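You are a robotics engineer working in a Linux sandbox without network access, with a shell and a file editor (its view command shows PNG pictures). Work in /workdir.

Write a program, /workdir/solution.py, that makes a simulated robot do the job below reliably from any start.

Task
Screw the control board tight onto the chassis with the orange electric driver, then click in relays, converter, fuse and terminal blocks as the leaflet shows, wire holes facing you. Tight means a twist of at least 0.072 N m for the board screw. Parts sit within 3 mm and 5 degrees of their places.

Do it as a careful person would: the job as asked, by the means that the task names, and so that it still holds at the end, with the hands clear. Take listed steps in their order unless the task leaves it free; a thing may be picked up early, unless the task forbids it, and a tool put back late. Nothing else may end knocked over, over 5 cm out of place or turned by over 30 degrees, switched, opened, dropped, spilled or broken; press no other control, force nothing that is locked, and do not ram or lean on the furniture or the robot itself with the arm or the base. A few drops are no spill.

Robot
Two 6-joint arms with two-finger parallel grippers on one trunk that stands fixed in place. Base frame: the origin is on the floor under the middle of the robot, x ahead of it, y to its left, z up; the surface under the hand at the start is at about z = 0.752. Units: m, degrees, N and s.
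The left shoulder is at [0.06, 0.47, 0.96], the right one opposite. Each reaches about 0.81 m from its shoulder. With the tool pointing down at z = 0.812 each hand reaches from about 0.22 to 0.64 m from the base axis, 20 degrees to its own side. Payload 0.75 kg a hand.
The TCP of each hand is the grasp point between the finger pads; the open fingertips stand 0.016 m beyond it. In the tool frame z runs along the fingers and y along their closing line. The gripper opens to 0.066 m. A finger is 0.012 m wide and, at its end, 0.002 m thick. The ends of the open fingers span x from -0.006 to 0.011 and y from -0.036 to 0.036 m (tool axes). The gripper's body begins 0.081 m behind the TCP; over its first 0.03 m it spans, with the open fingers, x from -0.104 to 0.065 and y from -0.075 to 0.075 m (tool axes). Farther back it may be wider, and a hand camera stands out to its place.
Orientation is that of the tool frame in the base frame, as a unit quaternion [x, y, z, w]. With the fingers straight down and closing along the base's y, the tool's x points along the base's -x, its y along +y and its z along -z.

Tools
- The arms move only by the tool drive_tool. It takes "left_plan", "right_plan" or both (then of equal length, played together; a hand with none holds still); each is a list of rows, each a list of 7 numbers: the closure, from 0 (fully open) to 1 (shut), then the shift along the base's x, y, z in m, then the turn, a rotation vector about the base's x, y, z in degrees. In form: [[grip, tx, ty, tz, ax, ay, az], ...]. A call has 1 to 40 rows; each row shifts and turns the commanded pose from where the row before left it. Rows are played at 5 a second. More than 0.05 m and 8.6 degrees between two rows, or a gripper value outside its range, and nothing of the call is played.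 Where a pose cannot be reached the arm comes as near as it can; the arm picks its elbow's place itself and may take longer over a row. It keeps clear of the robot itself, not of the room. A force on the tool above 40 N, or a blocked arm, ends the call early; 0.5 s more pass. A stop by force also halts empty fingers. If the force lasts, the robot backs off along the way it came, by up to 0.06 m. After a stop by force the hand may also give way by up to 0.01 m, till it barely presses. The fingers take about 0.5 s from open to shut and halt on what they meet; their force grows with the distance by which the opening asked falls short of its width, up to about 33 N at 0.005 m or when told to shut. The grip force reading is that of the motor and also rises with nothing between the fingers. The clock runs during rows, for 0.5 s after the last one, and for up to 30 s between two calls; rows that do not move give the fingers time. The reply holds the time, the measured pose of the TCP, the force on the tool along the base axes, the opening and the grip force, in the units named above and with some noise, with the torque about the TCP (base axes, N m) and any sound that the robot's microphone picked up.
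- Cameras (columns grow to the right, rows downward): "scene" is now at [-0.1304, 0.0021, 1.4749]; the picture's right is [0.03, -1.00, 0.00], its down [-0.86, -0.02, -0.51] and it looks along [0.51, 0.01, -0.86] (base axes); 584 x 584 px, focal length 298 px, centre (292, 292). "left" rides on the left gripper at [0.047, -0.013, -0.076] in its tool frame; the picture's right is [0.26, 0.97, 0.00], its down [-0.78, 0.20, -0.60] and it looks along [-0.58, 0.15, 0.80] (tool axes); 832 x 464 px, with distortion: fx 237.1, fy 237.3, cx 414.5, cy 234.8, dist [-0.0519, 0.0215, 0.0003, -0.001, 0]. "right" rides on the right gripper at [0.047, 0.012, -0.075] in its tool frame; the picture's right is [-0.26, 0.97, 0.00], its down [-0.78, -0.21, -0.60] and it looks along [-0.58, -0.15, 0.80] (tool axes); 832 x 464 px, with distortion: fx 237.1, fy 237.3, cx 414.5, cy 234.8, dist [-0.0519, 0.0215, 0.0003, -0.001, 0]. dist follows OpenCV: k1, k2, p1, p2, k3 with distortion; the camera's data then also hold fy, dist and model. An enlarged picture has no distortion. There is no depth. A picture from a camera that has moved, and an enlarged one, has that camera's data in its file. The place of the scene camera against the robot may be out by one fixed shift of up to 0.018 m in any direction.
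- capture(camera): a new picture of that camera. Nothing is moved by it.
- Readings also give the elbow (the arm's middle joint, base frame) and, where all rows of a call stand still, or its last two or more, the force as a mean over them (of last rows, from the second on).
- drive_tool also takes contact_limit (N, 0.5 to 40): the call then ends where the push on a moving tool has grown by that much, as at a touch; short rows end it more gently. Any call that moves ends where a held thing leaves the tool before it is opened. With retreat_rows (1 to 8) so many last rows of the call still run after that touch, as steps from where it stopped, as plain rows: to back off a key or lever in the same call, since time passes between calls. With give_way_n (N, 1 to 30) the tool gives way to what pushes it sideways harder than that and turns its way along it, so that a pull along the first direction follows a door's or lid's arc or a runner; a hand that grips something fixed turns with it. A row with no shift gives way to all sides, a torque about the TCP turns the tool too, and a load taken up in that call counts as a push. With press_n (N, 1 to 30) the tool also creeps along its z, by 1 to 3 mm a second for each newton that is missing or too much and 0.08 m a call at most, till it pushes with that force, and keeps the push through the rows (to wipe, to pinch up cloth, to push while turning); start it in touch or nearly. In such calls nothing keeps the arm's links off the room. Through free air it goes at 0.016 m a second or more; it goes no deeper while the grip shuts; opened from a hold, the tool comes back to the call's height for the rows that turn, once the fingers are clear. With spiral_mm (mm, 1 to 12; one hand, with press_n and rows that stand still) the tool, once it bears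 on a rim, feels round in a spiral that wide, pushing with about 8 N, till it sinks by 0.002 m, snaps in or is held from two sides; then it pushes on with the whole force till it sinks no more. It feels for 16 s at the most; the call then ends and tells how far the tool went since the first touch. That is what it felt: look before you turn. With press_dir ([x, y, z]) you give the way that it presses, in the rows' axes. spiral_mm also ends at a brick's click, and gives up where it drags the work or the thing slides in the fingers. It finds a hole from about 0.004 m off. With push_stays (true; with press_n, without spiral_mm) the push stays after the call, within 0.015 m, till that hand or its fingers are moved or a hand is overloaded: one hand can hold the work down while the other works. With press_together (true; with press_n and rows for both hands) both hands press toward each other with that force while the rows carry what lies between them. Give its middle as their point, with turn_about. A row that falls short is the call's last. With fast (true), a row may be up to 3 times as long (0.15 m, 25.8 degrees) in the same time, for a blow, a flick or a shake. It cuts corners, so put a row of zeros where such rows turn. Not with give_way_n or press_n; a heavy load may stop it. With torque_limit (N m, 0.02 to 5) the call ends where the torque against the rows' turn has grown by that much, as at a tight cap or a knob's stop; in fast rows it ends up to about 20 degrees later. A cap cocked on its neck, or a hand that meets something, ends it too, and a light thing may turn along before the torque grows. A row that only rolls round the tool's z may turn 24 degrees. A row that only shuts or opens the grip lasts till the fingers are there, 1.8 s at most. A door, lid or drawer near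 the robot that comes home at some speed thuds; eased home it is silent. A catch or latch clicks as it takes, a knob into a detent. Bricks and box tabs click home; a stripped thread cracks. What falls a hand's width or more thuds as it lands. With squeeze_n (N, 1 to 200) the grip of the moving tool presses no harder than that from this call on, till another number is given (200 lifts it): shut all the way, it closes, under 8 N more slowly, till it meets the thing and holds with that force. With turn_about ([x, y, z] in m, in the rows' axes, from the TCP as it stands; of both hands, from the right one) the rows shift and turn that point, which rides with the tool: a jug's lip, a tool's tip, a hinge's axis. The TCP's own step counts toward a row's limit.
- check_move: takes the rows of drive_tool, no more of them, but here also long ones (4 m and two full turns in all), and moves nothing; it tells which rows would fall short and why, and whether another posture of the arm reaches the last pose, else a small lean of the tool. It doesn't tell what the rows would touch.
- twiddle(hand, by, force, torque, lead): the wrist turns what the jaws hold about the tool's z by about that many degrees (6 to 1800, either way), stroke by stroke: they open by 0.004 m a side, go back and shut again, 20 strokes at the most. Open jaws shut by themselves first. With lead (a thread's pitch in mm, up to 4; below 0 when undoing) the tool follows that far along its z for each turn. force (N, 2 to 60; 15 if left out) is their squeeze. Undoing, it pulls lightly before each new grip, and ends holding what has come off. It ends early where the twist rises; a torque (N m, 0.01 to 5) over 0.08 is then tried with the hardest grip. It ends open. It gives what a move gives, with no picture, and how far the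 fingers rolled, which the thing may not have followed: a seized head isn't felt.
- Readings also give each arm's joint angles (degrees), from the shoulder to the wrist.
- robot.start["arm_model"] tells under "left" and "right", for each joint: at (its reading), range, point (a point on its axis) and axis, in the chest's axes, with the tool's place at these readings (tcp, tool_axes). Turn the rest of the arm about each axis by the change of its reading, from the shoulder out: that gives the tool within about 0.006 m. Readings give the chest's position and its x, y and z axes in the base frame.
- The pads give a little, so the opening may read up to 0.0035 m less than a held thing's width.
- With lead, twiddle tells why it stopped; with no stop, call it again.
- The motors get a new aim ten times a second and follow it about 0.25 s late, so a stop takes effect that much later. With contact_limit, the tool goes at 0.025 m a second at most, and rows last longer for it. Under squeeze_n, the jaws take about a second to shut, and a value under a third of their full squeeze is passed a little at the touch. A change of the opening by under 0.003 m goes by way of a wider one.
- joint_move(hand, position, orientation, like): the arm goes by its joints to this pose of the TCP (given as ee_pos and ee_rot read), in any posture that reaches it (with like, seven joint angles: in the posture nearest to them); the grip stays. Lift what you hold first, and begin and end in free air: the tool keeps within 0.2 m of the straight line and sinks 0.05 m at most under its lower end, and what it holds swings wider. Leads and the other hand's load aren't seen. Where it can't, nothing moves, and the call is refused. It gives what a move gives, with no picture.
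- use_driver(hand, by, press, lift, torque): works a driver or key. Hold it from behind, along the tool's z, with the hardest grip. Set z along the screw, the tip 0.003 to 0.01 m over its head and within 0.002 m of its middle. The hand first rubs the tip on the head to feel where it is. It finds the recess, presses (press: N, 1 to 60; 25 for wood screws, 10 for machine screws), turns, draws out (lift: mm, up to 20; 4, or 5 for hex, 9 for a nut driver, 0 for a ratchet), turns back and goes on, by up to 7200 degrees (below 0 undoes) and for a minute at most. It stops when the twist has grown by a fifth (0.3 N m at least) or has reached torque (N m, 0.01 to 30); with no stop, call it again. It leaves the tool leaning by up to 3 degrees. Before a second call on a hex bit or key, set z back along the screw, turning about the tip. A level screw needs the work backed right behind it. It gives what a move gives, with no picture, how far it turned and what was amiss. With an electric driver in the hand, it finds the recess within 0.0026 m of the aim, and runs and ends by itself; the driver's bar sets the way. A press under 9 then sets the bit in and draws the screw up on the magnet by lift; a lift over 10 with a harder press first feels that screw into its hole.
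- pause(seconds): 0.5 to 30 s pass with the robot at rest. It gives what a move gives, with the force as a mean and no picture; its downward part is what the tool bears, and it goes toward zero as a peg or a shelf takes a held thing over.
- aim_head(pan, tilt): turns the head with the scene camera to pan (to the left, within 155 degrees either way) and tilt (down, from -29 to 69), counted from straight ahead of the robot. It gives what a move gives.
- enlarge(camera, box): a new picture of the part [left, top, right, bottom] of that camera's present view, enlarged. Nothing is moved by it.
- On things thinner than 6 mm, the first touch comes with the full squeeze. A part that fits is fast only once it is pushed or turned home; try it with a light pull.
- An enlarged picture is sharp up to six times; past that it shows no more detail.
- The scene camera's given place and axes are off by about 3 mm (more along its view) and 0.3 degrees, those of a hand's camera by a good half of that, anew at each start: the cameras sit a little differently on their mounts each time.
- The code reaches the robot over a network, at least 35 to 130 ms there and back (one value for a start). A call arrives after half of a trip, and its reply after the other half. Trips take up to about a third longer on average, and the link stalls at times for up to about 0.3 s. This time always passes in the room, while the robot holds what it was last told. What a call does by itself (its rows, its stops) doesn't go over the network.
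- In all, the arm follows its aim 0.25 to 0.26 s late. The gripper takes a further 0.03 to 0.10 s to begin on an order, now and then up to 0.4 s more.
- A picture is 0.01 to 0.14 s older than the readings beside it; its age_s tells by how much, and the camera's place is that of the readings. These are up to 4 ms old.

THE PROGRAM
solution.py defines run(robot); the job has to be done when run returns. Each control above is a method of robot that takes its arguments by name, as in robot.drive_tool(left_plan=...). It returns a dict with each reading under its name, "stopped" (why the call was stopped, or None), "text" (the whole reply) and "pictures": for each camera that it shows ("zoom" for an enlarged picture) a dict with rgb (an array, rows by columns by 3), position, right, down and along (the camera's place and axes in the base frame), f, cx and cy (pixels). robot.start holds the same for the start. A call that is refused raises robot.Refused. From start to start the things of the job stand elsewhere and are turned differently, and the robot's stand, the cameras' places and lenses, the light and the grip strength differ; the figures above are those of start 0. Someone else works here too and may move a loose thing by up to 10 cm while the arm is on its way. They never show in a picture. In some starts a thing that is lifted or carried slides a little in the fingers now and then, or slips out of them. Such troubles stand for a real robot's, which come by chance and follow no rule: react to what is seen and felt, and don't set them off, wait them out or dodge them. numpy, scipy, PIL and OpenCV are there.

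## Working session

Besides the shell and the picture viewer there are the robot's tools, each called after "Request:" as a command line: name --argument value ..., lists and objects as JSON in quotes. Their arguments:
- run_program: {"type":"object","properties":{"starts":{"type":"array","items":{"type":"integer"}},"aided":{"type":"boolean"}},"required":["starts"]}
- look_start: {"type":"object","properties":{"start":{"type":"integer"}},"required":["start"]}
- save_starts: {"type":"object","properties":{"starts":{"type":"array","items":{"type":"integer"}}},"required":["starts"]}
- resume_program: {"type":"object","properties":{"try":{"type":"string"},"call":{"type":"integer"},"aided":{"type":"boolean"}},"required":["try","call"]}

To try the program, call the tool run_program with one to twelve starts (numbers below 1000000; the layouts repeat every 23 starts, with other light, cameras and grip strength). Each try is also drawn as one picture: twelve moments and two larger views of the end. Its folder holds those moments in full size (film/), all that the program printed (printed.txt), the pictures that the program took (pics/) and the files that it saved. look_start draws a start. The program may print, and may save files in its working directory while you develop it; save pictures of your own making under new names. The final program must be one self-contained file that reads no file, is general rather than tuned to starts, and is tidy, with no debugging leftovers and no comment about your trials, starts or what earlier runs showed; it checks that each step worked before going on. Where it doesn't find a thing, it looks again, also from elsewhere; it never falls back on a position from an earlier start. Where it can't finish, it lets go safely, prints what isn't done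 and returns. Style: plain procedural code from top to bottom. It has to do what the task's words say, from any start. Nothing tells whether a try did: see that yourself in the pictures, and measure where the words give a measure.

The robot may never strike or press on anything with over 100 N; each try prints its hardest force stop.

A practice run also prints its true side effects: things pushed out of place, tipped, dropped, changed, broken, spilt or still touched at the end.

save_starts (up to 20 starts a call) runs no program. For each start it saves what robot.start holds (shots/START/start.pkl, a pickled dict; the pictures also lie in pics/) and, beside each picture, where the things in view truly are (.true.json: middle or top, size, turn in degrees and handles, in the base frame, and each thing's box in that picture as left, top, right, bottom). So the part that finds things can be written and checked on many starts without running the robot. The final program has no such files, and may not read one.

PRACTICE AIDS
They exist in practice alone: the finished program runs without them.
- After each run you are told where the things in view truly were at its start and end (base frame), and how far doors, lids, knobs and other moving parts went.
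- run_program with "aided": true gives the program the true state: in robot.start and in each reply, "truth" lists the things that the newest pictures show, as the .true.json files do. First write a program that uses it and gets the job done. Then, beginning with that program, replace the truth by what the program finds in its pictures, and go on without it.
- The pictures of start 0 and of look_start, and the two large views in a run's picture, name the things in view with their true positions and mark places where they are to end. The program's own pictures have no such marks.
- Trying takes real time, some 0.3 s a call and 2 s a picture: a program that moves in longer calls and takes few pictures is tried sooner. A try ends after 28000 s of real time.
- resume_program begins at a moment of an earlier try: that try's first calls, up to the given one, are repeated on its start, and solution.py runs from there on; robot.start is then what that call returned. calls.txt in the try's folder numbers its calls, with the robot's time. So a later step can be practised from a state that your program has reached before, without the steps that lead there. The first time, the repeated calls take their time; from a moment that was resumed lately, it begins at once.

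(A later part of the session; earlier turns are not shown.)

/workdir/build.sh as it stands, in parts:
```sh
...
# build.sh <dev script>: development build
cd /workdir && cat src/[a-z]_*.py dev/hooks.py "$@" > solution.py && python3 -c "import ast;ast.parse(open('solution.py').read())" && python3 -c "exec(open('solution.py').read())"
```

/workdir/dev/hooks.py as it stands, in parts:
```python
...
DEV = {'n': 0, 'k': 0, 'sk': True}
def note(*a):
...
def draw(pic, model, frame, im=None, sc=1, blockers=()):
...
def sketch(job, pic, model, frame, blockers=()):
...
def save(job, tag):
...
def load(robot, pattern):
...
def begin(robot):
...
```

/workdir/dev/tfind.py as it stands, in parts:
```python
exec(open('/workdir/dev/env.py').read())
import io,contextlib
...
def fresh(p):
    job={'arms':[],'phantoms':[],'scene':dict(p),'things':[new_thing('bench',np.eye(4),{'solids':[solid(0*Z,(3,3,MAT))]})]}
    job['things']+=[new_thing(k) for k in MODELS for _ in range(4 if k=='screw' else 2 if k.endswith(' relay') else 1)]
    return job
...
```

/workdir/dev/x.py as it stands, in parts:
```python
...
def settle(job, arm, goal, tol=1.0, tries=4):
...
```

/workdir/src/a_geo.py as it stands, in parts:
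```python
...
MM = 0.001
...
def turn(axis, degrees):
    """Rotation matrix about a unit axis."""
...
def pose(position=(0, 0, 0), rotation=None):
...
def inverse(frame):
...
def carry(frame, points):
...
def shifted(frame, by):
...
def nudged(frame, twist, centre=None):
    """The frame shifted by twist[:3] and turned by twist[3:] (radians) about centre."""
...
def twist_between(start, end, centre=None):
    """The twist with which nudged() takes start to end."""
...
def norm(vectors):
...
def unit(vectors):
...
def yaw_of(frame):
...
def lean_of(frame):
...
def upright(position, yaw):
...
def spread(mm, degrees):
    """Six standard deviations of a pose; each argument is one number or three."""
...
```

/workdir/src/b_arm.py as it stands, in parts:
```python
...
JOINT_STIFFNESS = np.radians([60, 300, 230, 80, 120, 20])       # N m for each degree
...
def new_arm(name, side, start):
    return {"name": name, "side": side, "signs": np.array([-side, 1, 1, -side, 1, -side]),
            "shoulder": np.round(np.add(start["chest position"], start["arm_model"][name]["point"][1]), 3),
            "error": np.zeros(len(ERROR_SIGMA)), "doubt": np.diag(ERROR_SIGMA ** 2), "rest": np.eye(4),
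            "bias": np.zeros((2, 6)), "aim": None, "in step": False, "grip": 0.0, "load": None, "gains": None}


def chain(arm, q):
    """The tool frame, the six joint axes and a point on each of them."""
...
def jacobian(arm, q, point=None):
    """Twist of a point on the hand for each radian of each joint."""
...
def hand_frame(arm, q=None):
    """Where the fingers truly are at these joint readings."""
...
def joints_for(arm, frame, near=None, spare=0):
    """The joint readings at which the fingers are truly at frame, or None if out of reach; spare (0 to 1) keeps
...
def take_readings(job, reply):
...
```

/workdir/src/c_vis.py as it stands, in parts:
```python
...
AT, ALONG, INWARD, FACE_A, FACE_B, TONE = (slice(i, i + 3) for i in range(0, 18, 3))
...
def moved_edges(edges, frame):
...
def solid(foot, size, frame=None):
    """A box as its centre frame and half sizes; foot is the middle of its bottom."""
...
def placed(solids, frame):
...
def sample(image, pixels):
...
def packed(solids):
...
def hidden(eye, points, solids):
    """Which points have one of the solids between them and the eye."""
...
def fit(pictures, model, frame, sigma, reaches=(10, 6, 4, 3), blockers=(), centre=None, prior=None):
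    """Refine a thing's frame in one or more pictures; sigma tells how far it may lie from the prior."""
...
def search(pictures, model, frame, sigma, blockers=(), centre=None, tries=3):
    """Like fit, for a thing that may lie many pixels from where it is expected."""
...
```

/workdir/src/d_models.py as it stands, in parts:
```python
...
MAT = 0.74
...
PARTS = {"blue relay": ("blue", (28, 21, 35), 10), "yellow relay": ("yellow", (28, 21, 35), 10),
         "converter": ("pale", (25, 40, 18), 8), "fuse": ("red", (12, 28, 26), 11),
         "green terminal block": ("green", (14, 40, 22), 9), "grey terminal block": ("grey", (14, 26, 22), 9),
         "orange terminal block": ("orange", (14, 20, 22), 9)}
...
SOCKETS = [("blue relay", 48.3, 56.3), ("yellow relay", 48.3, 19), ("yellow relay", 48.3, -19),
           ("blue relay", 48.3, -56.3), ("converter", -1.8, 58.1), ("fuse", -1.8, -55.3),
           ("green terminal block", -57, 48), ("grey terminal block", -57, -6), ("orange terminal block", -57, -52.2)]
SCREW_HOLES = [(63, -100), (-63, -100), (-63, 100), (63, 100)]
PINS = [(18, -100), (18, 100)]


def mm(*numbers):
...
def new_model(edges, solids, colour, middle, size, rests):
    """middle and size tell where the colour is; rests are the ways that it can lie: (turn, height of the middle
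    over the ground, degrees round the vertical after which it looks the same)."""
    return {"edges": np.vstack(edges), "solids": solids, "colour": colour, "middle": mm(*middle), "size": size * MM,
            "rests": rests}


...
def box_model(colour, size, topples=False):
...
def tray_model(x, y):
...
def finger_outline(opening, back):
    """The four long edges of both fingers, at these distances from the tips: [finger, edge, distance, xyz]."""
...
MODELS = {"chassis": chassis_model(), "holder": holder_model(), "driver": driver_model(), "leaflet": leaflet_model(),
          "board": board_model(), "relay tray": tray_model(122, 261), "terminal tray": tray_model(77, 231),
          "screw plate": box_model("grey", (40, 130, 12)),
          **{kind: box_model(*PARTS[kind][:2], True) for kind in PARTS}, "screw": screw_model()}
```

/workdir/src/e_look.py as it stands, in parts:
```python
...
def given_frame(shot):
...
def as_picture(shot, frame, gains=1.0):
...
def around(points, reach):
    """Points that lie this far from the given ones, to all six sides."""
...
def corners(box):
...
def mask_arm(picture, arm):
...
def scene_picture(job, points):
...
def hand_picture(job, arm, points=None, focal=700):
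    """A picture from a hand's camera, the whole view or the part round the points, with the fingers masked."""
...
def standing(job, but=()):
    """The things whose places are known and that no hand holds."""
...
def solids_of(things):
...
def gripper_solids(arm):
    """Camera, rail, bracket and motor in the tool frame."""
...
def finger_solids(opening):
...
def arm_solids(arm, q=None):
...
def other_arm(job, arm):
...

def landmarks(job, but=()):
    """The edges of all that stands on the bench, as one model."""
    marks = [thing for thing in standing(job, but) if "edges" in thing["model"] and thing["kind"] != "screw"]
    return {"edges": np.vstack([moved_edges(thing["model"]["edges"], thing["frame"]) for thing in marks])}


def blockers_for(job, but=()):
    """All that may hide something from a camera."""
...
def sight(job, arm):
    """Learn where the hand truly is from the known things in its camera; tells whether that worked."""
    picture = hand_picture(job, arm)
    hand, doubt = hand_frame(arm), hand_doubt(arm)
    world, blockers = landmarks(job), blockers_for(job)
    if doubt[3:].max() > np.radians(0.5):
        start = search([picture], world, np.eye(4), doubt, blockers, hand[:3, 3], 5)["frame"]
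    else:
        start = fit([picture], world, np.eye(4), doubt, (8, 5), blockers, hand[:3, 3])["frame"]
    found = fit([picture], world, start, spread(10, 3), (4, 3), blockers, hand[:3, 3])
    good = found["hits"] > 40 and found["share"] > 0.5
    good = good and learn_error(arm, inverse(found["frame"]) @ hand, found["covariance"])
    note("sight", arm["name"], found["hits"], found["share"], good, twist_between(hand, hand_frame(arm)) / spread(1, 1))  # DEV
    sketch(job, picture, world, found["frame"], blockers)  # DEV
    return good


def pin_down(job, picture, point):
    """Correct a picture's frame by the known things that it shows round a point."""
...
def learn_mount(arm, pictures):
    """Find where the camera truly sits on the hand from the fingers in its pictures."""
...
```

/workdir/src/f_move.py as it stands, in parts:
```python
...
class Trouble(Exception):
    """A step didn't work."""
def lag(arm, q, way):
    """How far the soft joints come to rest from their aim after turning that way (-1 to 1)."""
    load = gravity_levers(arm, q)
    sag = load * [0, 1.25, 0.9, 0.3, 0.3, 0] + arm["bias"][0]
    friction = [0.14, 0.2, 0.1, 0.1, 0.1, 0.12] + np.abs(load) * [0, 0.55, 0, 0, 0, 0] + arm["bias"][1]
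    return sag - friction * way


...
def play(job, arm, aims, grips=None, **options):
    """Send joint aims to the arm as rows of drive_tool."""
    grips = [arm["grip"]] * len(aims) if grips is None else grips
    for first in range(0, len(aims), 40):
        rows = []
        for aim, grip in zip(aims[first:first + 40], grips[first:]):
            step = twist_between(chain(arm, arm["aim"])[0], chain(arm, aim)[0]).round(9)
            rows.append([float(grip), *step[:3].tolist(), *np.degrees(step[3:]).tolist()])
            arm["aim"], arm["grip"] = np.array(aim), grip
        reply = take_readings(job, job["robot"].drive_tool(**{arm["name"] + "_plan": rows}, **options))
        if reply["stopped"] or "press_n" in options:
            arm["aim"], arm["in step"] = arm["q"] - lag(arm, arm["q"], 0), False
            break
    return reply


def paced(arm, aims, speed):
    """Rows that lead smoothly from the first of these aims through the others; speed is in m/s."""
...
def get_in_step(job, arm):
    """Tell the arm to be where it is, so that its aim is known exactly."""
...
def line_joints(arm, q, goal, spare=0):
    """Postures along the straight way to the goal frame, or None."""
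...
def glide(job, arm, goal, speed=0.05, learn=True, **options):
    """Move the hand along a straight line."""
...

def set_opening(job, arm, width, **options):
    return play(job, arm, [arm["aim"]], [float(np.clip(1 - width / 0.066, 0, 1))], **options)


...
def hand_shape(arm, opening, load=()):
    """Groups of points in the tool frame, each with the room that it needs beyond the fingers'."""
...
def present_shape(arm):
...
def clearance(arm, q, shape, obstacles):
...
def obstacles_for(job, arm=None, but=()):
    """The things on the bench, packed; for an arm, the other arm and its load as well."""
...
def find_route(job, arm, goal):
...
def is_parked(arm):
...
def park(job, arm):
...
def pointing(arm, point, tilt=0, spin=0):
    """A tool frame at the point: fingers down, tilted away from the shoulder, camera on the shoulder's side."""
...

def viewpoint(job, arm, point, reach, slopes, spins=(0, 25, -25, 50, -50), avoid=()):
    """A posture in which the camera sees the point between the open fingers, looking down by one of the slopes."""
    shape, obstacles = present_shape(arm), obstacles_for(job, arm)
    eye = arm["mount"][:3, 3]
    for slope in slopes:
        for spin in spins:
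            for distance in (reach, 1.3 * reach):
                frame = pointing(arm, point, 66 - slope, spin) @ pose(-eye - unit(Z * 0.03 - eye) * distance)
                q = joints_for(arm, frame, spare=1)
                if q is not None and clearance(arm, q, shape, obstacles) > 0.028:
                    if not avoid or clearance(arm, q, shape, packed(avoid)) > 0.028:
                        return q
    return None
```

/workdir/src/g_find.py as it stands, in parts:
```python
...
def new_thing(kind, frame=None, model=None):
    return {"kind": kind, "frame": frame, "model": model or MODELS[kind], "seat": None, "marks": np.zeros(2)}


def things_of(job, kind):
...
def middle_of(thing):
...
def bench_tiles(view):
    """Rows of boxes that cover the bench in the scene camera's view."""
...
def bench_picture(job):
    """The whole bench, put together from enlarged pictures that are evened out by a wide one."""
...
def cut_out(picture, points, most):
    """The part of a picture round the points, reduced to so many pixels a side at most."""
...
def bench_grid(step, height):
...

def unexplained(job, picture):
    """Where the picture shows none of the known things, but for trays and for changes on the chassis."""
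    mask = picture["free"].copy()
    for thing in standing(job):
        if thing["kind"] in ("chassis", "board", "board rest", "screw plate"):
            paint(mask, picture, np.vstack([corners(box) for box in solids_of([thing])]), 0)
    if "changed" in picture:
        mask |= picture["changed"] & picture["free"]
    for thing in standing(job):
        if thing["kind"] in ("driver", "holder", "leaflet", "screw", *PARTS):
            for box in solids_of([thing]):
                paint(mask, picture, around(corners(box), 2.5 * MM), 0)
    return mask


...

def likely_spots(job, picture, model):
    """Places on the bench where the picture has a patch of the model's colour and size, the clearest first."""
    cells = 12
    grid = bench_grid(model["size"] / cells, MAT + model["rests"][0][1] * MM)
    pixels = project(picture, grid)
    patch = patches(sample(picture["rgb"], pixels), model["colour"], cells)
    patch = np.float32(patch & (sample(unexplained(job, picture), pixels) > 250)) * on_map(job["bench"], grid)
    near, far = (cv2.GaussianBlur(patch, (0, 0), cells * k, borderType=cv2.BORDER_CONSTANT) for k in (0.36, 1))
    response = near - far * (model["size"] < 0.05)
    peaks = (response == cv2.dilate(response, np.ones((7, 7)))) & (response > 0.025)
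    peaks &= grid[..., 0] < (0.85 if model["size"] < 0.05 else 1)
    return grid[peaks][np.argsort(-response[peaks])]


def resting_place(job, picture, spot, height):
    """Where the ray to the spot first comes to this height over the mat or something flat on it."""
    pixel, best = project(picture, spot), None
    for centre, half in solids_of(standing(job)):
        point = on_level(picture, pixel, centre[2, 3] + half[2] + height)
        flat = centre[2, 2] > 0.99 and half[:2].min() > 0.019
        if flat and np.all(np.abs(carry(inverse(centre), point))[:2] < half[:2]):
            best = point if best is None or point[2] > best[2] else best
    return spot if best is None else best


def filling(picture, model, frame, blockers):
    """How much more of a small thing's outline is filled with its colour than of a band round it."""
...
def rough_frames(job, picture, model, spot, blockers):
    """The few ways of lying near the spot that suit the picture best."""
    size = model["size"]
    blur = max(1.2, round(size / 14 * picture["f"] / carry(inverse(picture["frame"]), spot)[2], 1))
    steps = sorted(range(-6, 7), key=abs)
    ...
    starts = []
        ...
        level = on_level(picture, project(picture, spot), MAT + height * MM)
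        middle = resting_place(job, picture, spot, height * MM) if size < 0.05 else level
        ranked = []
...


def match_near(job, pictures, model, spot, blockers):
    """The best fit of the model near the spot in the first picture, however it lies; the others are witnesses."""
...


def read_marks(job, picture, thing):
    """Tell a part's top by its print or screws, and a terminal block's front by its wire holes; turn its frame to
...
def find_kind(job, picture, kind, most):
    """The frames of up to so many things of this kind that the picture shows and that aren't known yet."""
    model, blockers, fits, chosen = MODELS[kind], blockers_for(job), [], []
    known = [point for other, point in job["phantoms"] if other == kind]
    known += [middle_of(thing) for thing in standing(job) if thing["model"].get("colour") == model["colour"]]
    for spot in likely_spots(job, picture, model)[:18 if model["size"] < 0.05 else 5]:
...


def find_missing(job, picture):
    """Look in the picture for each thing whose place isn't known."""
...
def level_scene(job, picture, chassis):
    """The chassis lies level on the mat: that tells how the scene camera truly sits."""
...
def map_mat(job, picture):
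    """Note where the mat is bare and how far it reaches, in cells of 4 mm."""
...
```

View /workdir/view/t.jpg

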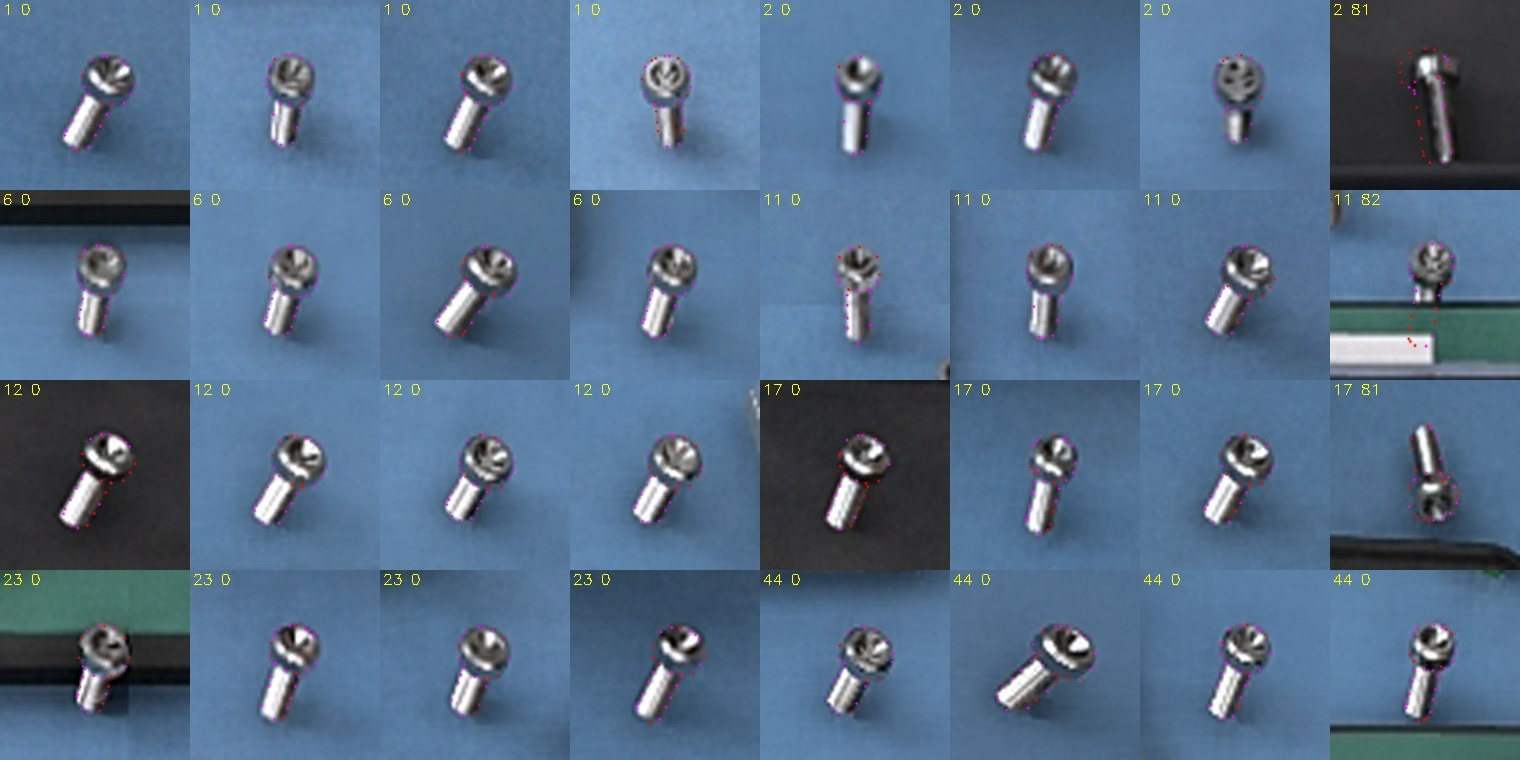

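```bash
cd /workdir && grep -h -e OFF -e "SP " -e SEAT -e DRV -e heard runs/018_start0/out.txt | cut -c1-330; echo; for r in 016 017; do grep -h -e OFF -e "seat " -e "pull" -e heard runs/${r}_start0/out.txt | cut -c1-150|head -30; done; echo; grep -h -e seat -e left -e opening -e push -e load runs/014_start0/out.txt | cut -c1-170; cat dev/e10.py | head -30
```

```text
[181] DRV [ 0.76  0.1  -3.02 -0.25 -0.34  0.73] [-0.14, 0.06, 0.01] 207
[182] DRV [ 1.32 -0.11 -3.31 -0.19 -0.45  0.52] [0.2, -0.36, 0.03] 209
[183] DRV [ 0.17 -0.25 -3.77 -0.21 -0.12  0.27] [0.31, -0.44, 0.06] 210
[184] DRV [ 0.35 -0.84 -4.81 -0.17 -0.21  0.52] [0.03, -0.16, 0.01] 212
[185] DRV [ 0.41 -0.58 -5.2  -0.16 -0.16  0.44] [0.03, -0.24, -0.04] 213
[186] DRV [ 0.28 -0.48 -5.82 -0.24 -0.31  0.35] [0.0, -0.04, 0.02] 215
[187] DRV [ 0.47 -0.53 -6.4  -0.15 -0.24  0.23] [-0.07, 0.06, 0.04] 216
[188] DRV [ 0.73 -0.3  -7.03 -0.14 -0.25  0.23] [-0.21, 0.25, 0.01] 217
[189] DRV [ 0.48 -0.05 -7.69 -0.11 -0.21  0.25] [-0.06, 0.03, 0.02] 219
[190] DRV [ 1.06 -0.38 -7.59 -0.75 -0.65  1.09] [0.19, -0.09, 0.49] 220
[227] OFF (0, 0) [-0.61  0.04  1.83] [ 0.26  0.33 -1.38 -0.02 -0.05 -0.15] [-2.2  1.9  5.4]
[230] OFF (1, 0) [0.96 0.38 1.83] [ 1.29 -0.02 -1.06  0.02 -0.   -0.1 ] [-3.6  5.5  5.4]
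[233] OFF (0, 1) [-1.06  1.11  1.3 ] [-0.1   0.93 -1.96 -0.03 -0.15 -0.15] [-1.4  0.   7.1]
[236] OFF (-1.6, 0) [-0.24  0.97  0.51] [-0.24  0.62 -1.35  0.17  0.01 -0.01] [-1.   1.5  5.8]
[239] OFF (0, -1.6) [ 0.2  -0.76  2.35] [ 1.29 -2.39 -0.38 -0.37 -0.17  0.12] [-1.6  1.3  5.4]
[242] OFF (2.4, 0) [ 2.93 -0.13  1.84] [ 3.73 -0.34 -0.21  0.13 -0.46 -0.35] [ 0.2 -0.6  8.4]
[245] OFF (0, 2.4) [0.23 3.08 2.27] [-0.49  0.77 -1.08 -0.1  -0.24 -0.17] [-1.3  0.6  3.1]
   # 248 drive_tool {'stopped': 'stopped in row 20 (left hand): it sank and bears again, or is held from two sides; the commanded pose is now the measured one', 'the left tool went since the first touch': [-0.0041, 0.0002, -0.0065], 'heard': 'snap', 'stopped in row 20 (left hand)': 'it sank and bears again, or is held from two s
[248] SP 308 t: 307.9|left_ee_pos: [0.477, 0.0109, 0.8117]|left_ee_rot: [-0.017, 0.967, -0.022, 0.253]|left_contact_force: [-1.4, 0.9, 2.6]|left_mean force: [0.29, -0.19, 8.05]|left_ft_torque: [-0.05, 0.01, -0.04]|left_opening: 0.0197|left_finger_force: 33.4|left_joint angles: [54.8, 52.5, 0.0, 59.0, -28.7, 52.5, 71.3]|left_elbo
[251] SEAT [-0.12 -0.13  1.64 -2.21 -0.9  -0.66]

[143] OFF (0, 0) [ 0.67 -0.91 -0.49 -0.31 -0.08  0.19]
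[146] OFF (0.8, 0) [ 0.16 -0.01 -2.46  0.05 -0.02 -0.01]
[149] OFF (0, 0.8) [ 0.75 -0.83 -1.5  -0.27 -0.16  0.2 ]
[152] OFF (-1.3, 0) [-0.06  0.01 -0.36 -0.31 -0.4   0.15]
[155] OFF (0, -1.3) [ 0.24 -0.38 -1.97  0.29  0.04 -0.07]
[158] OFF (2, 0) [ 1.19 -0.9  -3.45 -0.14 -0.15 -0.17]
[161] OFF (0, 2) [-0.22  0.84 -1.39 -0.3  -0.17  0.04]
[164] OFF (0, 0) [-0.18  0.8  -2.45  0.29  0.13  0.13]
[171] seat 0.01 [ 0.28  0.6   4.99  0.1   0.01 -0.04] [0.779, 0.814]
   # 172 drive_tool {'heard': 'snap'}
[175] seat 3 [-0.06  0.42  0.35  0.05 -0.07 -0.25] [0.774, 0.81]
[179] seat 6 [-0.21  0.06  0.69  0.24  0.26 -0.1 ] [0.774, 0.81]
[183] seat 9 [-0.02  1.    0.52  0.02 -0.49  0.08] [0.774, 0.81]
[187] seat 12 [0.06 0.69 0.08 0.16 0.02 0.16] [0.774, 0.81]
[191] seat 16 [ 0.01  0.78  0.29 -0.09 -0.05 -0.14] [0.774, 0.81]
[195] seat 20 [ 0.06  0.77  0.07  0.08 -0.15 -0.04] [0.774, 0.81]
[199] pull 2 [-0.08  0.82  3.56  0.21 -0.21  0.07] [0.778, 0.813]
[203] pull 5 [ 2.97 -0.24 15.12  1.16 -2.95 -0.45] [0.788, 0.823]

[121] opening 8 32.8 [ 0.09 -0.36  0.06  0.12  0.12  0.04]
[124] load 39 0.812 in hand [ 0.24 -0.17 -0.81  0.58  0.79 -0.01] origin [-0.46 -0.54  0.76]
[127] sight left 646 0.844 True [-0.07 -0.02 -0.33  0.   -0.11 -0.17]
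[132] load 41 0.612 in hand [ 0.2  -0.18  0.11 -1.02 -0.9   0.08] origin [-0.    0.15 -0.15]
[137] push [-0.   -0.   -0.01] [ 0.82 -0.43  1.58 -0.12 -0.15  0.32] [-0.6 -0.6  1.7]
[140] load 16 0.356 in hand [ 0.12  0.13  0.09  0.87 -0.47 -0.18] origin [ 0.11 -0.08 -0.11]
[140] seat [ 1.17 -0.13 -0.57 -0.52 -1.12  0.4 ]
[141] push [-0.   -0.   -0.01] [-0.22 -0.94 -0.01 -0.23  0.18  0.19] [-2.2 -1.2  1. ]
[144] load 7 0.304 in hand [-0.27  0.08 -0.22  0.31  0.21 -0.05] origin [0.14 0.09 0.27]
[144] seat [ 0.   -0.1  -4.76 -0.54  0.11  0.24]
[145] push [-0.   -0.   -0.01] [ 0.71 -0.29  1.21  0.05  0.01  0.24] [ 0.5 -0.2  1.7]
[148] load 6 0.333 in hand [-0.04 -0.13 -0.03 -0.02 -0.09 -0.01] origin [ 0.12 -0.07  0.04]
[148] seat [ 0.85  0.13 -6.83  0.14 -0.09  0.31]
[154] left at 0.495 [ 1.1  -0.21 -8.21  1.42 -1.4   0.65] {'name': 'board screw', 'centre': [0.493, -0.15, 0.77], 'size': [0.009, 0.009, 0.02], 'yaw': 34.0, 'tilt': 0, 'f
[163] opening 7.8 32.9 [ 0.55  0.28  0.39  0.04 -0.1   0.05]
[166] load 22 0.688 in hand [ 0.67 -0.4   0.01 -0.19  0.73 -0.24] origin [-0.45 -0.85 -0.01]
[170] sight left 576 0.826 True [-0.16  0.03 -0.25  0.07 -0.03  0.03]
[175] load 34 0.531 in hand [-0.65 -0.35 -0.88 -1.35  3.14  0.05] origin [-0.28 -0.19  0.98]
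[178] push [-0.   -0.   -0.01] [ 0.22  0.15  1.    0.05 -0.13 -0.05] [-0.4 -0.2  6.4]
[181] load 26 0.448 in hand [ 0.27 -0.03 -0.81 -0.29 -0.52  0.08] origin [-0.18 -0.08  0.78]
[181] seat [ 0.16  0.62 -0.1   0.69 -0.32 -0.04]
[187] left at 0.238 [-1.93 -0.42 -1.07  5.89 -8.94 -0.09] {'name': 'board screw', 'centre': [0.358, -0.165, 0.763], 'size': [0.009, 0.009, 0.02], 'yaw': -11.0, 'tilt': 11

def run(robot):
    robot=begin(robot);job=load(robot,'014*/job_0154*.pkl');L,R=job['arms']
    board=thing_of(job,'board');d=thing_of(job,'driver');s=thing_of(job,'screw')
    ho=thing_of(job,'holder');ho['frame']=pose([0.5752,-0.3807,0.74]);ho['model']=box_model('black',(70,190,70));ho['model']['solids'].append(solid(mm(0,-43,0),mm(34,34,196)))
    h=carry(thing_of(job,'chassis')['frame'],mm(63,-100,19.6));s['frame']=pose(h-Z*.0115)
    g=grip_frame(mm(0,0,165),0,55)
    pick(job,R,d,g,0.052,0.02,0.08,spread((1,1,.3),(1,1,2)))
    glide(job,R,shifted(d['frame']@g,Z*.09));sight(job,R)
    measure(job,R,0.13,at=mm(0,0,100));note(truth(robot,'shaft'),truth(robot,'electric'))
    save(job,'lifted')
    top=h+Z*.0085;seat=upright(top,35)
    travel(job,R,joints_for(R,shifted(seat,Z*.025)@inverse(R['hold'])),0.12)
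    glide(job,R,shifted(seat,Z*.008)@inverse(R['hold']));sight(job,R)
    measure(job,R,0.13,at=mm(0,0,100))
    measure(job,R,0.03,True,spread(0.7,0.3),mm(0,0,10),False)
    settle(job,R,shifted(seat,Z*.003)@inverse(R['hold']),0.7)
    f=measure(job,R,0.03,True,spread(0.7,0.3),mm(0,0,10),False);note('seat',twist_between(seat,f)/spread(1,1));save(job,'over')
    for F in (1,5,10,15,15,20):
        r=push(job,R,shifted(seat,-Z*.003)@inverse(R['hold']),-Z*F,top,5)
        f=measure(job,R,0.03,True,spread(0.7,0.3),mm(0,0,10),False);note('seat',twist_between(seat,f)/spread(1,1),truth(robot,'board screw',h),(truth(robot,'shaft') or {}).get('now'))
    print(r['text'][:1500])
    glide(job,R,shifted(hand_frame(R),Z*.03));hand_picture(job,L,around(h,0.03),1100)
```

```bash
cd /workdir && python3 - <<'E'
def sub(p,*pairs):
    s=open(p).read()
    for a,b in zip(pairs[::2],pairs[1::2]):
        assert s.count(a)==1,(p,a,s.count(a))
        s=s.replace(a,b)
    open(p,'w').write(s)
open('dev/sub.py','w').write('''def sub(p,*pairs):
    s=open('/workdir/'+p).read()
    for a,b in zip(pairs[::2],pairs[1::2]):
        assert s.count(a)==1,(p,a,s.count(a))
        s=s.replace(a,b)
    open('/workdir/'+p,'w').write(s)
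import re
def fn(p,name,text):
    """replace a whole top-level function"""
    s=open('/workdir/'+p).read()
    m=re.search(r'^def '+name+r'\\(.*?(?=\\n\\n\\n|\\n*\\Z)',s,re.S|re.M);assert m,name
    s=s[:m.start()]+text.strip('\\n')+s[m.end():] if text else s[:m.start()].rstrip('\\n')+s[m.end():]
    open('/workdir/'+p,'w').write(s)
''')
import sys;sys.path.insert(0,'dev')
from sub import *
sub('src/d_models.py','"relay tray": tray_model(122, 261), "terminal tray": tray_model(77, 231),\n          "screw plate": box_model("grey", (40, 130, 12)),',
 '"board rest": box_model("black", (140, 170, 20)),\n          "terminal tray": tray_model(77, 231), "relay tray": tray_model(122, 261),\n          "screw plate": box_model("grey", (40, 130, 12)),',
 '''    return {"edges": np.vstack(edges), "solids": solids, "colour": colour, "middle": mm(*middle), "size": size * MM,
            "rests": rests}''','''    edges = np.vstack(edges)
    return {"edges": edges, "solids": solids, "colour": colour, "middle": mm(*middle), "size": size * MM,
            "small": size < 50, "radius": norm(edges[:, AT] - mm(*middle)).max(), "rests": rests}''',
 'SCREW_HOLES = [(63, -100), (-63, -100), (-63, 100), (63, 100)]','SCREW_HOLES = [(63, 100), (-63, 100), (63, -100), (-63, -100)]',
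 'PINS = [(18, -100), (18, 100)]','PINS = [(18, -100), (18, 100)]\nWEIGHTS = {"board": 2.0, "driver": 2.5}\nHANDLED = ("board", "driver", "screw", *PARTS)')
fn('src/e_look.py','landmarks','''
def landmarks(job, loose=False):
    """The edges of the chassis and of what sits on it, as one model; if asked, also of the loose board and parts."""
    marks = [thing for thing in standing(job) if thing["kind"] == "chassis"
             or thing["kind"] in ("board", *PARTS) and (loose or thing["seat"])]
    return {"edges": np.vstack([moved_edges(thing["model"]["edges"], thing["frame"]) for thing in marks])}
''')
sub('src/e_look.py','start = search([picture], world, np','start = search([picture], landmarks(job, True), np')
s=open('src/g_find.py').read()
s=s.replace('model["size"] < 0.05','model["small"]').replace('if size < 0.05','if model["small"]').replace('far * (model["small"])','far * model["small"]')
open('src/g_find.py','w').write(s)
sub('src/g_find.py','[:2] < half[:2]):','[:2] < half[:2] - 5 * MM):',
 '''    return {"kind": kind, "frame": frame, "model": model or MODELS[kind], "seat": None, "marks": np.zeros(2)}''',
 '''    return {"kind": kind, "frame": frame, "model": model or MODELS[kind], "seat": None, "home": None, "tight": False,
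            "marks": np.zeros(2), "tried": []}''',
 '''    known = [point for other, point in job["phantoms"] if other == kind]
''','''    misses = [point for other, point in job["misses"] if other == kind]
    known = [point for point in misses if (norm(misses - point) < 0.012).sum() > 1]
''')
fn('src/g_find.py','match_near','''
def close_views(pictures, model, spot):
    return [cut_out(picture, around(spot, model["radius"] + model["size"] / 2), 260 if model["small"] else 900)
            for picture in pictures]


def judge(views, model, frame, blockers):
    """Fit the model to the first view. Its merit tells how well all the views bear it out: about 1 or more if the
    thing is there."""
    small, raised_up = model["small"], model["colour"] in ("steel", "board", "orange") and not model["small"]
    sigma = spread(5, (1.5, 1.5, 8)) if raised_up else spread((2, 2, 0.05), (0.2, 0.2, 8))
    fits = []
    for view in views:
        start = fits[0]["frame"] if fits else frame
        found = fit([view], model, start, sigma, (6, 4, 3) if small and not fits else (10, 7, 5, 4, 3), blockers,
                    carry(start, model["middle"]))
        extra = filling(view, model, found["frame"], blockers) if small else 0.35
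        extra += {"metal": 0.3 if lean_of(start) < 45 else 0.15, "tray": 0.12}.get(model["colour"], 0)
        fits.append(dict(found, merit=found["hits"] / (found["shown"] + 6) + extra))
    weights = [min(each["shown"], 20) + 1 for each in fits]
    return dict(fits[0], merit=np.average([each["merit"] for each in fits], weights=weights))


def match_near(job, pictures, model, spot, blockers):
    """The best fit of the model near the spot in the first picture, however it lies; the others are witnesses."""
    rough = cut_out(pictures[0], around(spot, model["radius"] + model["size"] / 2), 110 if model["small"] else 260)
    views = close_views(pictures, model, spot)
    fits = [judge(views, model, frame, blockers) for frame in rough_frames(job, rough, model, spot, blockers)]
    return max(fits, key=lambda found: found["merit"], default={"merit": 0})
''')
fn('src/g_find.py','find_missing','''
def find_missing(job, picture, kinds=MODELS):
    """Look in the picture for each thing whose place isn't known."""
    for kind in kinds:
        missing = [thing for thing in things_of(job, kind) if thing["frame"] is None]
        for thing, frame in zip(missing, find_kind(job, picture, kind, len(missing)) if missing else ()):
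            thing["frame"], thing["marks"] = frame, np.zeros(2)
            holder, rest = things_of(job, "holder")[0], things_of(job, "board rest")[0]
            if kind in PARTS:
                read_marks(job, picture, thing)
            elif kind == "chassis":
                level_scene(job, picture, thing)
            elif kind == "board" and thing["home"] is None and rest["frame"] is None:
                rest["frame"] = upright([*frame[:2, 3], MAT], yaw_of(frame))
            elif kind == "driver" and holder["frame"] is not None and (inverse(holder["frame"]) @ frame)[1, 3] < 0:
                holder["frame"] = holder["frame"] @ upright(0 * Z, 180 * (thing["home"] is None))
''')
open('src/g_find.py','a').write('''

def take_stock(job, picture):
    """Check in a picture of the whole bench that the loose things are still in their places, and find the rest."""
    map_mat(job, picture)
    doubtful = []
    for thing in standing(job):
        if thing["kind"] not in ("bench", "chassis") and not thing["seat"]:
            model = thing["model"]
            found = judge(close_views([picture], model, middle_of(thing)), model, thing["frame"], blockers_for(job, [thing]))
            note("stock", thing["kind"], found["hits"], found["shown"], found["merit"])  # DEV
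            if found["merit"] < 0.85 and found["shown"] > (12 if model["small"] else 60):
                doubtful.append((thing, thing["frame"]))
    for thing, _ in doubtful:
        thing["frame"] = None
    find_missing(job, picture)
    for thing, frame in doubtful:
        if thing["frame"] is None and thing["kind"] not in HANDLED:
            thing["frame"] = frame


def survey(job):
    for arm in job["arms"]:
        if not arm["load"]:
            park(job, arm)
    picture = bench_picture(job)
    for arm in job["arms"]:
        mask_arm(picture, arm)
    take_stock(job, picture)
    sketch_all(job, picture)  # DEV


def loose_things(job, kind):
    return [thing for thing in standing(job) if thing["kind"] == kind and not thing["seat"]]


def hunt(job, kind):
    """Look for a loose thing of this kind: from the head, then all over the bench with the hands' cameras."""
    survey(job)
    for arm in job["arms"][::-1 if kind in ("screw", "driver") or "terminal" in kind else 1]:
        for x, y in ((0.4, 0.08), (0.58, 0.08), (0.76, 0.1), (0.76, 0.35), (0.55, 0.33), (0.34, 0.3), (0.38, 0.56),
                     (0.65, 0.58)):
            point = np.array([x, y * arm["side"], MAT])
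            q = None if loose_things(job, kind) else viewpoint(job, arm, point, 0.3, (65, 50, 40))
            if q is not None:
                travel(job, arm, q)
                find_missing(job, hand_picture(job, arm, around(point, 0.16)), [kind])
    if not loose_things(job, kind):
        job["misses"] = []
        raise Trouble("no " + kind + " is to be seen")
''')
sub('src/f_move.py','''    sag = load * [0, 1.25, 0.9, 0.3, 0.3, 0] + arm["bias"][0]
''','''    sag = load * [0, 1.25, 0.9, 0.3, 0.3, 0] + arm["bias"][0]
    if arm["load"] and arm["load"]["kind"] in WEIGHTS:
        sag -= WEIGHTS[arm["load"]["kind"]] * jacobian(arm, q)[2] / JOINT_STIFFNESS
''','''        if reply["stopped"] or "press_n" in options:
            arm["aim"], arm["in step"] = arm["q"] - lag(arm, arm["q"], 0), False
            break
    return reply
''','''        job["heard"] += str(reply.get("heard") or "")
        if reply["stopped"] or "press_n" in options or np.abs(arm["q"] - arm["aim"]).max() > 14:
            note("out of step", arm["name"], arm["q"], arm["aim"])  # DEV
            arm["aim"], arm["in step"] = arm["q"] - lag(arm, arm["q"], 0), False
            break
    for each in job["arms"]:
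        if each["load"] and each["opening"] < 0.3 * each["width"]:
            lost, each["load"] = each["load"], None
            lost["frame"] = None
            raise Trouble("the " + lost["kind"] + " has left the " + each["name"] + " hand")
    return reply
''','''def set_opening(''','''def settle(job, arm, goal, within):
    """Glide to the goal, and again if the hand comes to rest too far from it."""
    if not arm["in step"]:
        get_in_step(job, arm)
    for _ in range(3):
        glide(job, arm, goal)
        if norm((hand_frame(arm) - goal)[:3, 3] * [1, 1, 0.6]) < within:
            break


def push(job, arm, goal, force, rest=1):
    """Move to the goal, or till something is in the way, and bear down there with about this force."""
    q, deeper = (joints_for(arm, shifted(goal, -Z * depth), arm["q"]) for depth in (0, 2 * MM))
    if q is None or deeper is None:
        raise Trouble("the " + arm["name"] + " hand doesn't reach")
    way = np.tanh((deeper - arm["q"]) / 0.05)
    tip = chain(arm, q)[0] @ (arm["hold"] if arm["load"] else np.eye(4))
    start, end = arm["q"] - lag(arm, arm["q"], way), q - lag(arm, q, way)
    beyond = end - force * jacobian(arm, q, tip[:3, 3])[2] / JOINT_STIFFNESS
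    rows = paced(arm, [arm["aim"], start], 0.15) + paced(arm, [start, end], 0.02) + paced(arm, [end, beyond], 0.04)
    reply = play(job, arm, rows + rows[-1:] * rest)
    note("push", force, twist_between(goal, hand_frame(arm), tip[:3, 3]) / spread(1, 1), arm["force"])  # DEV
    return reply


def set_opening(''')
fn('src/f_move.py','travel','''
def travel(job, arm, goal, opening=0.066):
    """Move through free air to a posture; the other arm makes way if it has to. Empty fingers go to the opening."""
    if not arm["in step"]:
        get_in_step(job, arm)
    if not arm["load"]:
        arm["grip"], arm["opening"] = 1 - opening / 0.066, max(opening, arm["opening"])
    other = other_arm(job, arm)
    movable = not other["load"] and not is_parked(other) and goal is not arm["park"]
    crowded = movable and clearance(arm, goal, present_shape(arm), packed(arm_solids(other))) < 0.025
    route = None if crowded else find_route(job, arm, goal)
    if route is None and movable:
        park(job, other)
        route = find_route(job, arm, goal)
    if route is None:
        raise Trouble("there is no free way for the " + arm["name"] + " arm")
    way = np.tanh((route[-1] - route[-2]) / 0.05)
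    aims = [arm["aim"]] + [q - lag(arm, q, 0) for q in route[1:-1]] + [goal - lag(arm, goal, way)]
    rows = paced(arm, aims, 0.13 if arm["load"] and arm["load"]["kind"] in WEIGHTS else 0.2)
    if play(job, arm, rows + rows[-1:])["stopped"]:
        raise Trouble("the " + arm["name"] + " arm was stopped on its way")
''')
fn('src/f_move.py','viewpoint','''
def sees(arm, q, points, blockers):
    """Whether the hand's camera has a clear view of the points in this posture."""
    hand = hand_frame(arm, q)
    camera = hand @ arm["mount"]
    local = carry(inverse(camera), points)
    framed = np.all(np.abs(local[:, :2]) < local[:, 2:] * [0.8, 0.6]) and local[:, 2].max() < 0.42
    return framed and not hidden(camera[:3, 3], points, blockers + placed(finger_solids(0.066), hand)).any()


def viewpoint(job, arm, point, reach, slopes, spins=(0, 25, -25, 50, -50), suits=None):
    """A posture in which the camera has the point between the open fingers, looking down by one of the slopes."""
    shape, obstacles = hand_shape(arm, 0.066), obstacles_for(job, arm)
    eye = arm["mount"][:3, 3]
    for slope in slopes:
        for spin in spins:
            for distance in (reach, 1.3 * reach):
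                frame = pointing(arm, point, 66 - slope, spin) @ pose(-eye - unit(Z * 0.03 - eye) * distance)
                q = joints_for(arm, frame, spare=1)
                if q is not None and abs(q[4]) > 12 and clearance(arm, q, shape, obstacles) > 0.028:
                    if suits is None or suits(q):
                        return q
    return None
''')
sub('src/b_arm.py','"grip": 0.0, "load": None, "gains": None}','"grip": 0.0, "gains": None,\n            "load": None, "hold": np.eye(4), "width": 0.0}')
open('dev/hooks.py','a').write('''def sketch_all(job, p):
    if not DEV['sk']: return
    im = None
    for t in standing(job)[1:]: im = draw(p, t['model'], t['frame'], im, 1, blockers_for(job, [t]))
    cv2.imwrite('survey_%04d.jpg' % DEV['n'], im)
    pickle.dump(dict({k: p[k] for k in ('frame', 'f', 'centre')}, rgb=cv2.imencode('.png', np.clip(p['rgb'] / 1.3, 0, 255).astype(np.uint8))[1], free=cv2.imencode('.png', p['free'])[1]), open('survey_%04d.pkl' % DEV['n'], 'wb'))
''')
sub('dev/tfind.py',"'phantoms'","'misses'")
E
cat > src/h_plan.py <<'E'


# ------------------------------------------------------------------ choosing grips

PAD = mm(3.4, 0, 11)        # where the pads bear on a thing, in the tool frame
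OUT_OF_REACH = 100.0


def grip_frame(point, spin, pitch):
    return pose(point, turn(Z, spin) @ turn(Y, 180 - pitch)) @ pose(-PAD)


def lowest_point(model, frame):
    return min(corners(box)[:, 2].min() for box in placed(model["solids"], frame))


def from_above(hand):
    """Whether the fingers point down well enough, and close about level."""
    return hand[2, 2] < -0.48 and abs(hand[2, 1]) < 0.2


def grips_for(kind, frame):
    """The ways to hold a thing that lies at frame: the tool frame in the thing's frame, and the width held."""
    spins, pitches = range(0, 360, 90), np.arange(-180, 180, 7.5)
    if kind == "driver":
        grips = [(grip_frame(mm(0, 0, height), spin, pitch), 0.042)
                 for height in (135, 165, 195) for spin in spins for pitch in (45, 55, 65, 75, 85, 95)]
        return [grip for grip in grips if lean_of(frame) < 20 or from_above(frame @ grip[0])]
    if kind == "board":
        point, widths, pitches = mm(-2, 0, 19), (34.4, 27), np.arange(-57, 58, 3)
    elif kind == "screw":
        point, widths, spins = mm(0, 0, 17.3), (9, 9), range(0, 360, 30)
    else:
        _, size, socket = PARTS[kind]
        point, widths = mm(0, 0, max(socket + 6.5, size[2] - 12)), (size[1], size[0])
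    floor, tips = lowest_point(MODELS[kind], frame), finger_outline(0, [0]).reshape(-1, 3)
    grips = []
    for spin in spins:
        for pitch in pitches:
            grip = grip_frame(point if abs(pitch) < 70 or kind == "screw" else MODELS[kind]["middle"], spin, pitch)
            if from_above(frame @ grip):
                rise = max(floor + 1.2 * MM - carry(frame @ grip, tips)[:, 2].min(), 0)
                grips.append((shifted(grip, frame[2, :3] * rise), widths[spin % 180 == 90] * MM))
    return grips


def opening_for(width, wide=True):
    """How far the fingers open to take a thing of that width, or to leave it in a narrow place."""
    return min(width + (0.024 if width > 0.041 else 0.012 if wide else 0.005), 0.066)


def backed_off(kind, hand, share=1.0):
    """Where the hand waits before it grips, and after it has let go."""
    return shifted(hand, share * (-0.07 * hand[:3, 2] if kind == "driver" else 0.055 * unit(Z - hand[:3, 2])))


def strain(q):
    """How poorly an arm works in a posture: stretched out, folded up, the wrist straight or wound up."""
    beyond = np.maximum([(60 - q[2]) / 22, (q[2] - 140) / 15, (30 - abs(q[4])) / 10], 0)
    return beyond @ beyond + (q[3] / 110) ** 4 + (q[5] / 160) ** 4


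def new_survey_of_room(job, thing, extra=()):
    """What effort() needs to know, and its memory."""
    return {"kind": thing["kind"], "obstacles": packed(solids_of(standing(job, [thing])) + list(extra)), "known": {}}


def effort(room, arm, hand, opening):
    """How hard it is for the arm to work with its hand at this frame."""
    key = arm["name"], opening, (hand.round(4) + 0.0).tobytes()
    if key not in room["known"]:
        room["known"][key] = OUT_OF_REACH
        postures = [joints_for(arm, hand, spare=1)]
        for frame in (backed_off(room["kind"], hand), shifted(hand, Z * (0.08 if room["kind"] == "driver" else 0.04))):
            postures.append(None if postures[-1] is None else joints_for(arm, frame, postures[0], 0.3))
        if postures[-1] is not None and np.ptp(postures, axis=0).max() < 50:
            shape = hand_shape(arm, opening)
            free = min(clearance(arm, q, shape, room["obstacles"]) - spare for q, spare in zip(postures, mm(0, 6)))
            if free > 0.5 * MM:
                room["known"][key] = strain(postures[0]) + max(1.5 - free / (4 * MM), 0) ** 2 + 1 + hand[2, 2]
    return room["known"][key]


def best_seat(room, arm, grip, width, seats):
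    """The effort of the easiest of these frames for a thing held by this grip, and that frame."""
    efforts = [effort(room, arm, seat @ grip, opening_for(width, False)) for seat in seats]
    return min(efforts), seats[np.argmin(efforts)]


def ways_to_take(job, thing):
    """Each arm and grip that can take the thing as it lies, the easiest first."""
    room, ways = new_survey_of_room(job, thing, [] if thing["model"]["small"] else solids_of([thing])), []
    for grip, width in grips_for(thing["kind"], thing["frame"]):
        hand = thing["frame"] @ grip
        failures = sum(norm(twist_between(hand, tried)[3:]) < 0.45 for tried in thing["tried"])
        for arm in job["arms"]:
            cost = effort(room, arm, hand, opening_for(width)) + failures
            if cost < OUT_OF_REACH:
                ways.append({"cost": cost, "thing": thing, "arm": arm, "grip": grip, "width": width, "stop": None})
    return sorted(ways, key=lambda way: way["cost"])


def cheapest(ways, onward, limit=OUT_OF_REACH):
    """The way for which its own cost and onward(way) are least together, or None; ways are sorted by cost."""
    best = None
    for way in ways:
        if way["cost"] >= limit:
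            break
        cost = way["cost"] + onward(way)
        if cost < limit:
            best, limit = dict(way, cost=cost), cost
    return best


def free_spots(job):
    """A few bare places on the mat that both hands reach as well as may be."""
    grid = bench_grid(4 * MM, MAT)
    free = cv2.distanceTransform(job["bare"] * job["bench"], cv2.DIST_L2, 5) * 4 * MM
    for thing in standing(job):
        if thing["kind"] in HANDLED and thing["model"]["small"]:
            free = np.minimum(free, norm((grid - middle_of(thing))[..., :2]) - thing["model"]["radius"])
    far = np.max([norm((grid - arm["shoulder"])[..., :2]) for arm in job["arms"]], 0)
    drawback, spots = np.where(free > 0.03, far - 3 * np.minimum(free, 0.05), np.inf), []
    while len(spots) < 5 and drawback.min() < np.inf:
        spots.append(grid.reshape(-1, 3)[drawback.argmin()])
        drawback[norm(grid - spots[-1]) < 0.07] = np.inf
    return spots


def stops_for(job, thing):
    """Frames on the bare mat at which a small thing can be put down for a while: one list for each side that it can
    lie on, upright first."""
    if thing["kind"] == "screw":
        sides = [np.eye(3)] + [thing["frame"][:3, :3]] * int(lean_of(thing["frame"]) > 45)
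    else:
        sides = [np.eye(3), *(turn(axis, 90) for axis in (X, -X, Y, -Y)), turn(X, 180)]
    stops, spots = [], free_spots(job)
    for side in sides:
        lying = pose(rotation=side) @ pose(-thing["model"]["middle"])
        lying = shifted(lying, -Z * lowest_point(thing["model"], lying))
        stops.append([upright(spot, yaw) @ lying for spot in spots for yaw in range(0, 360, 30)])
    return stops


def plan_with_stop(job, room, ways, seats):
    """The best way to put a thing down so that a new grip, or the other hand, takes it nearer to its seat."""
    thing, best = ways[0]["thing"], None
    for stops in filter(None, stops_for(job, thing)):
        finishes = [{"cost": best_seat(room, arm, grip, width, seats)[0], "arm": arm, "grip": grip, "width": width}
                    for grip, width in grips_for(thing["kind"], stops[0]) for arm in job["arms"]]
        finishes.sort(key=lambda way: way["cost"])
        able = [way for way in ways if from_above(stops[0] @ way["grip"])]
        for stop in stops if able else ():
            def there(way):
                return effort(room, way["arm"], stop @ way["grip"], opening_for(way["width"]))

            finish = cheapest(finishes, there, best["cost"] if best else 20)
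            onward = finish["cost"] if finish else 26 + lean_of(stop) / 15 - 2 * norm(twist_between(thing["frame"], stop))
            way = cheapest(able, there, (best["cost"] if best else OUT_OF_REACH) - onward)
            best = dict(way, cost=way["cost"] + onward, stop=stop) if way else best
        if best and best["cost"] < 20:
            break
    return best


def plan_fetch(job, things, seats):
    """Which of the things to take for one of the seats, and how; it may have to be put down on the way."""
    plans, prospects = [], []
    for thing in things:
        room, ways = new_survey_of_room(job, thing), ways_to_take(job, thing)
        plans.append(cheapest(ways, lambda way: best_seat(room, way["arm"], way["grip"], way["width"], seats)[0]))
        prospects += [(room, ways)] if ways else []
    best = min(filter(None, plans), key=lambda plan: plan["cost"], default=None)
    if prospects and (best is None or best["cost"] > 7):
        room, ways = min(prospects, key=lambda prospect: prospect[1][0]["cost"])
        other = plan_with_stop(job, room, ways, seats)
        best = other if best is None or other and other["cost"] + 3 < best["cost"] else best
    if best is None:
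        raise Trouble("no hand can get at the " + things[0]["kind"])
    note("plan", best["thing"]["kind"], middle_of(best["thing"]), best["arm"]["name"], "cost", best["cost"], "pitch", 180 - lean_of(best["thing"]["frame"] @ best["grip"]), "width", best["width"], "stop", None if best["stop"] is None else (best["stop"][:3, 3], lean_of(best["stop"])))  # DEV
    return best
E
sed -i 's/new_survey_of_room/room_for/g' src/h_plan.py
cat > src/i_hand.py <<'E'


# ------------------------------------------------------------------ taking and putting

def look_closely(job, arm, thing):
    """Find a thing anew from the hand's camera; returns the picture."""
    model, spot, blockers = thing["model"], middle_of(thing), blockers_for(job, [thing])
    room = around(spot, model["radius"] + 0.015)
    pictures = [hand_picture(job, arm, room), scene_picture(job, room)]
    start = search(pictures[:1], model, thing["frame"], spread((3, 3, 1), (0.5, 0.5, 3)), blockers, spot)
    best = judge(close_views(pictures, model, spot), model, start["frame"], blockers)
    note("close", thing["kind"], best["hits"], best["shown"], best["merit"], twist_between(thing["frame"], best["frame"], spot) / spread(1, 1))  # DEV
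    if model["small"] and best["merit"] < 1.3:
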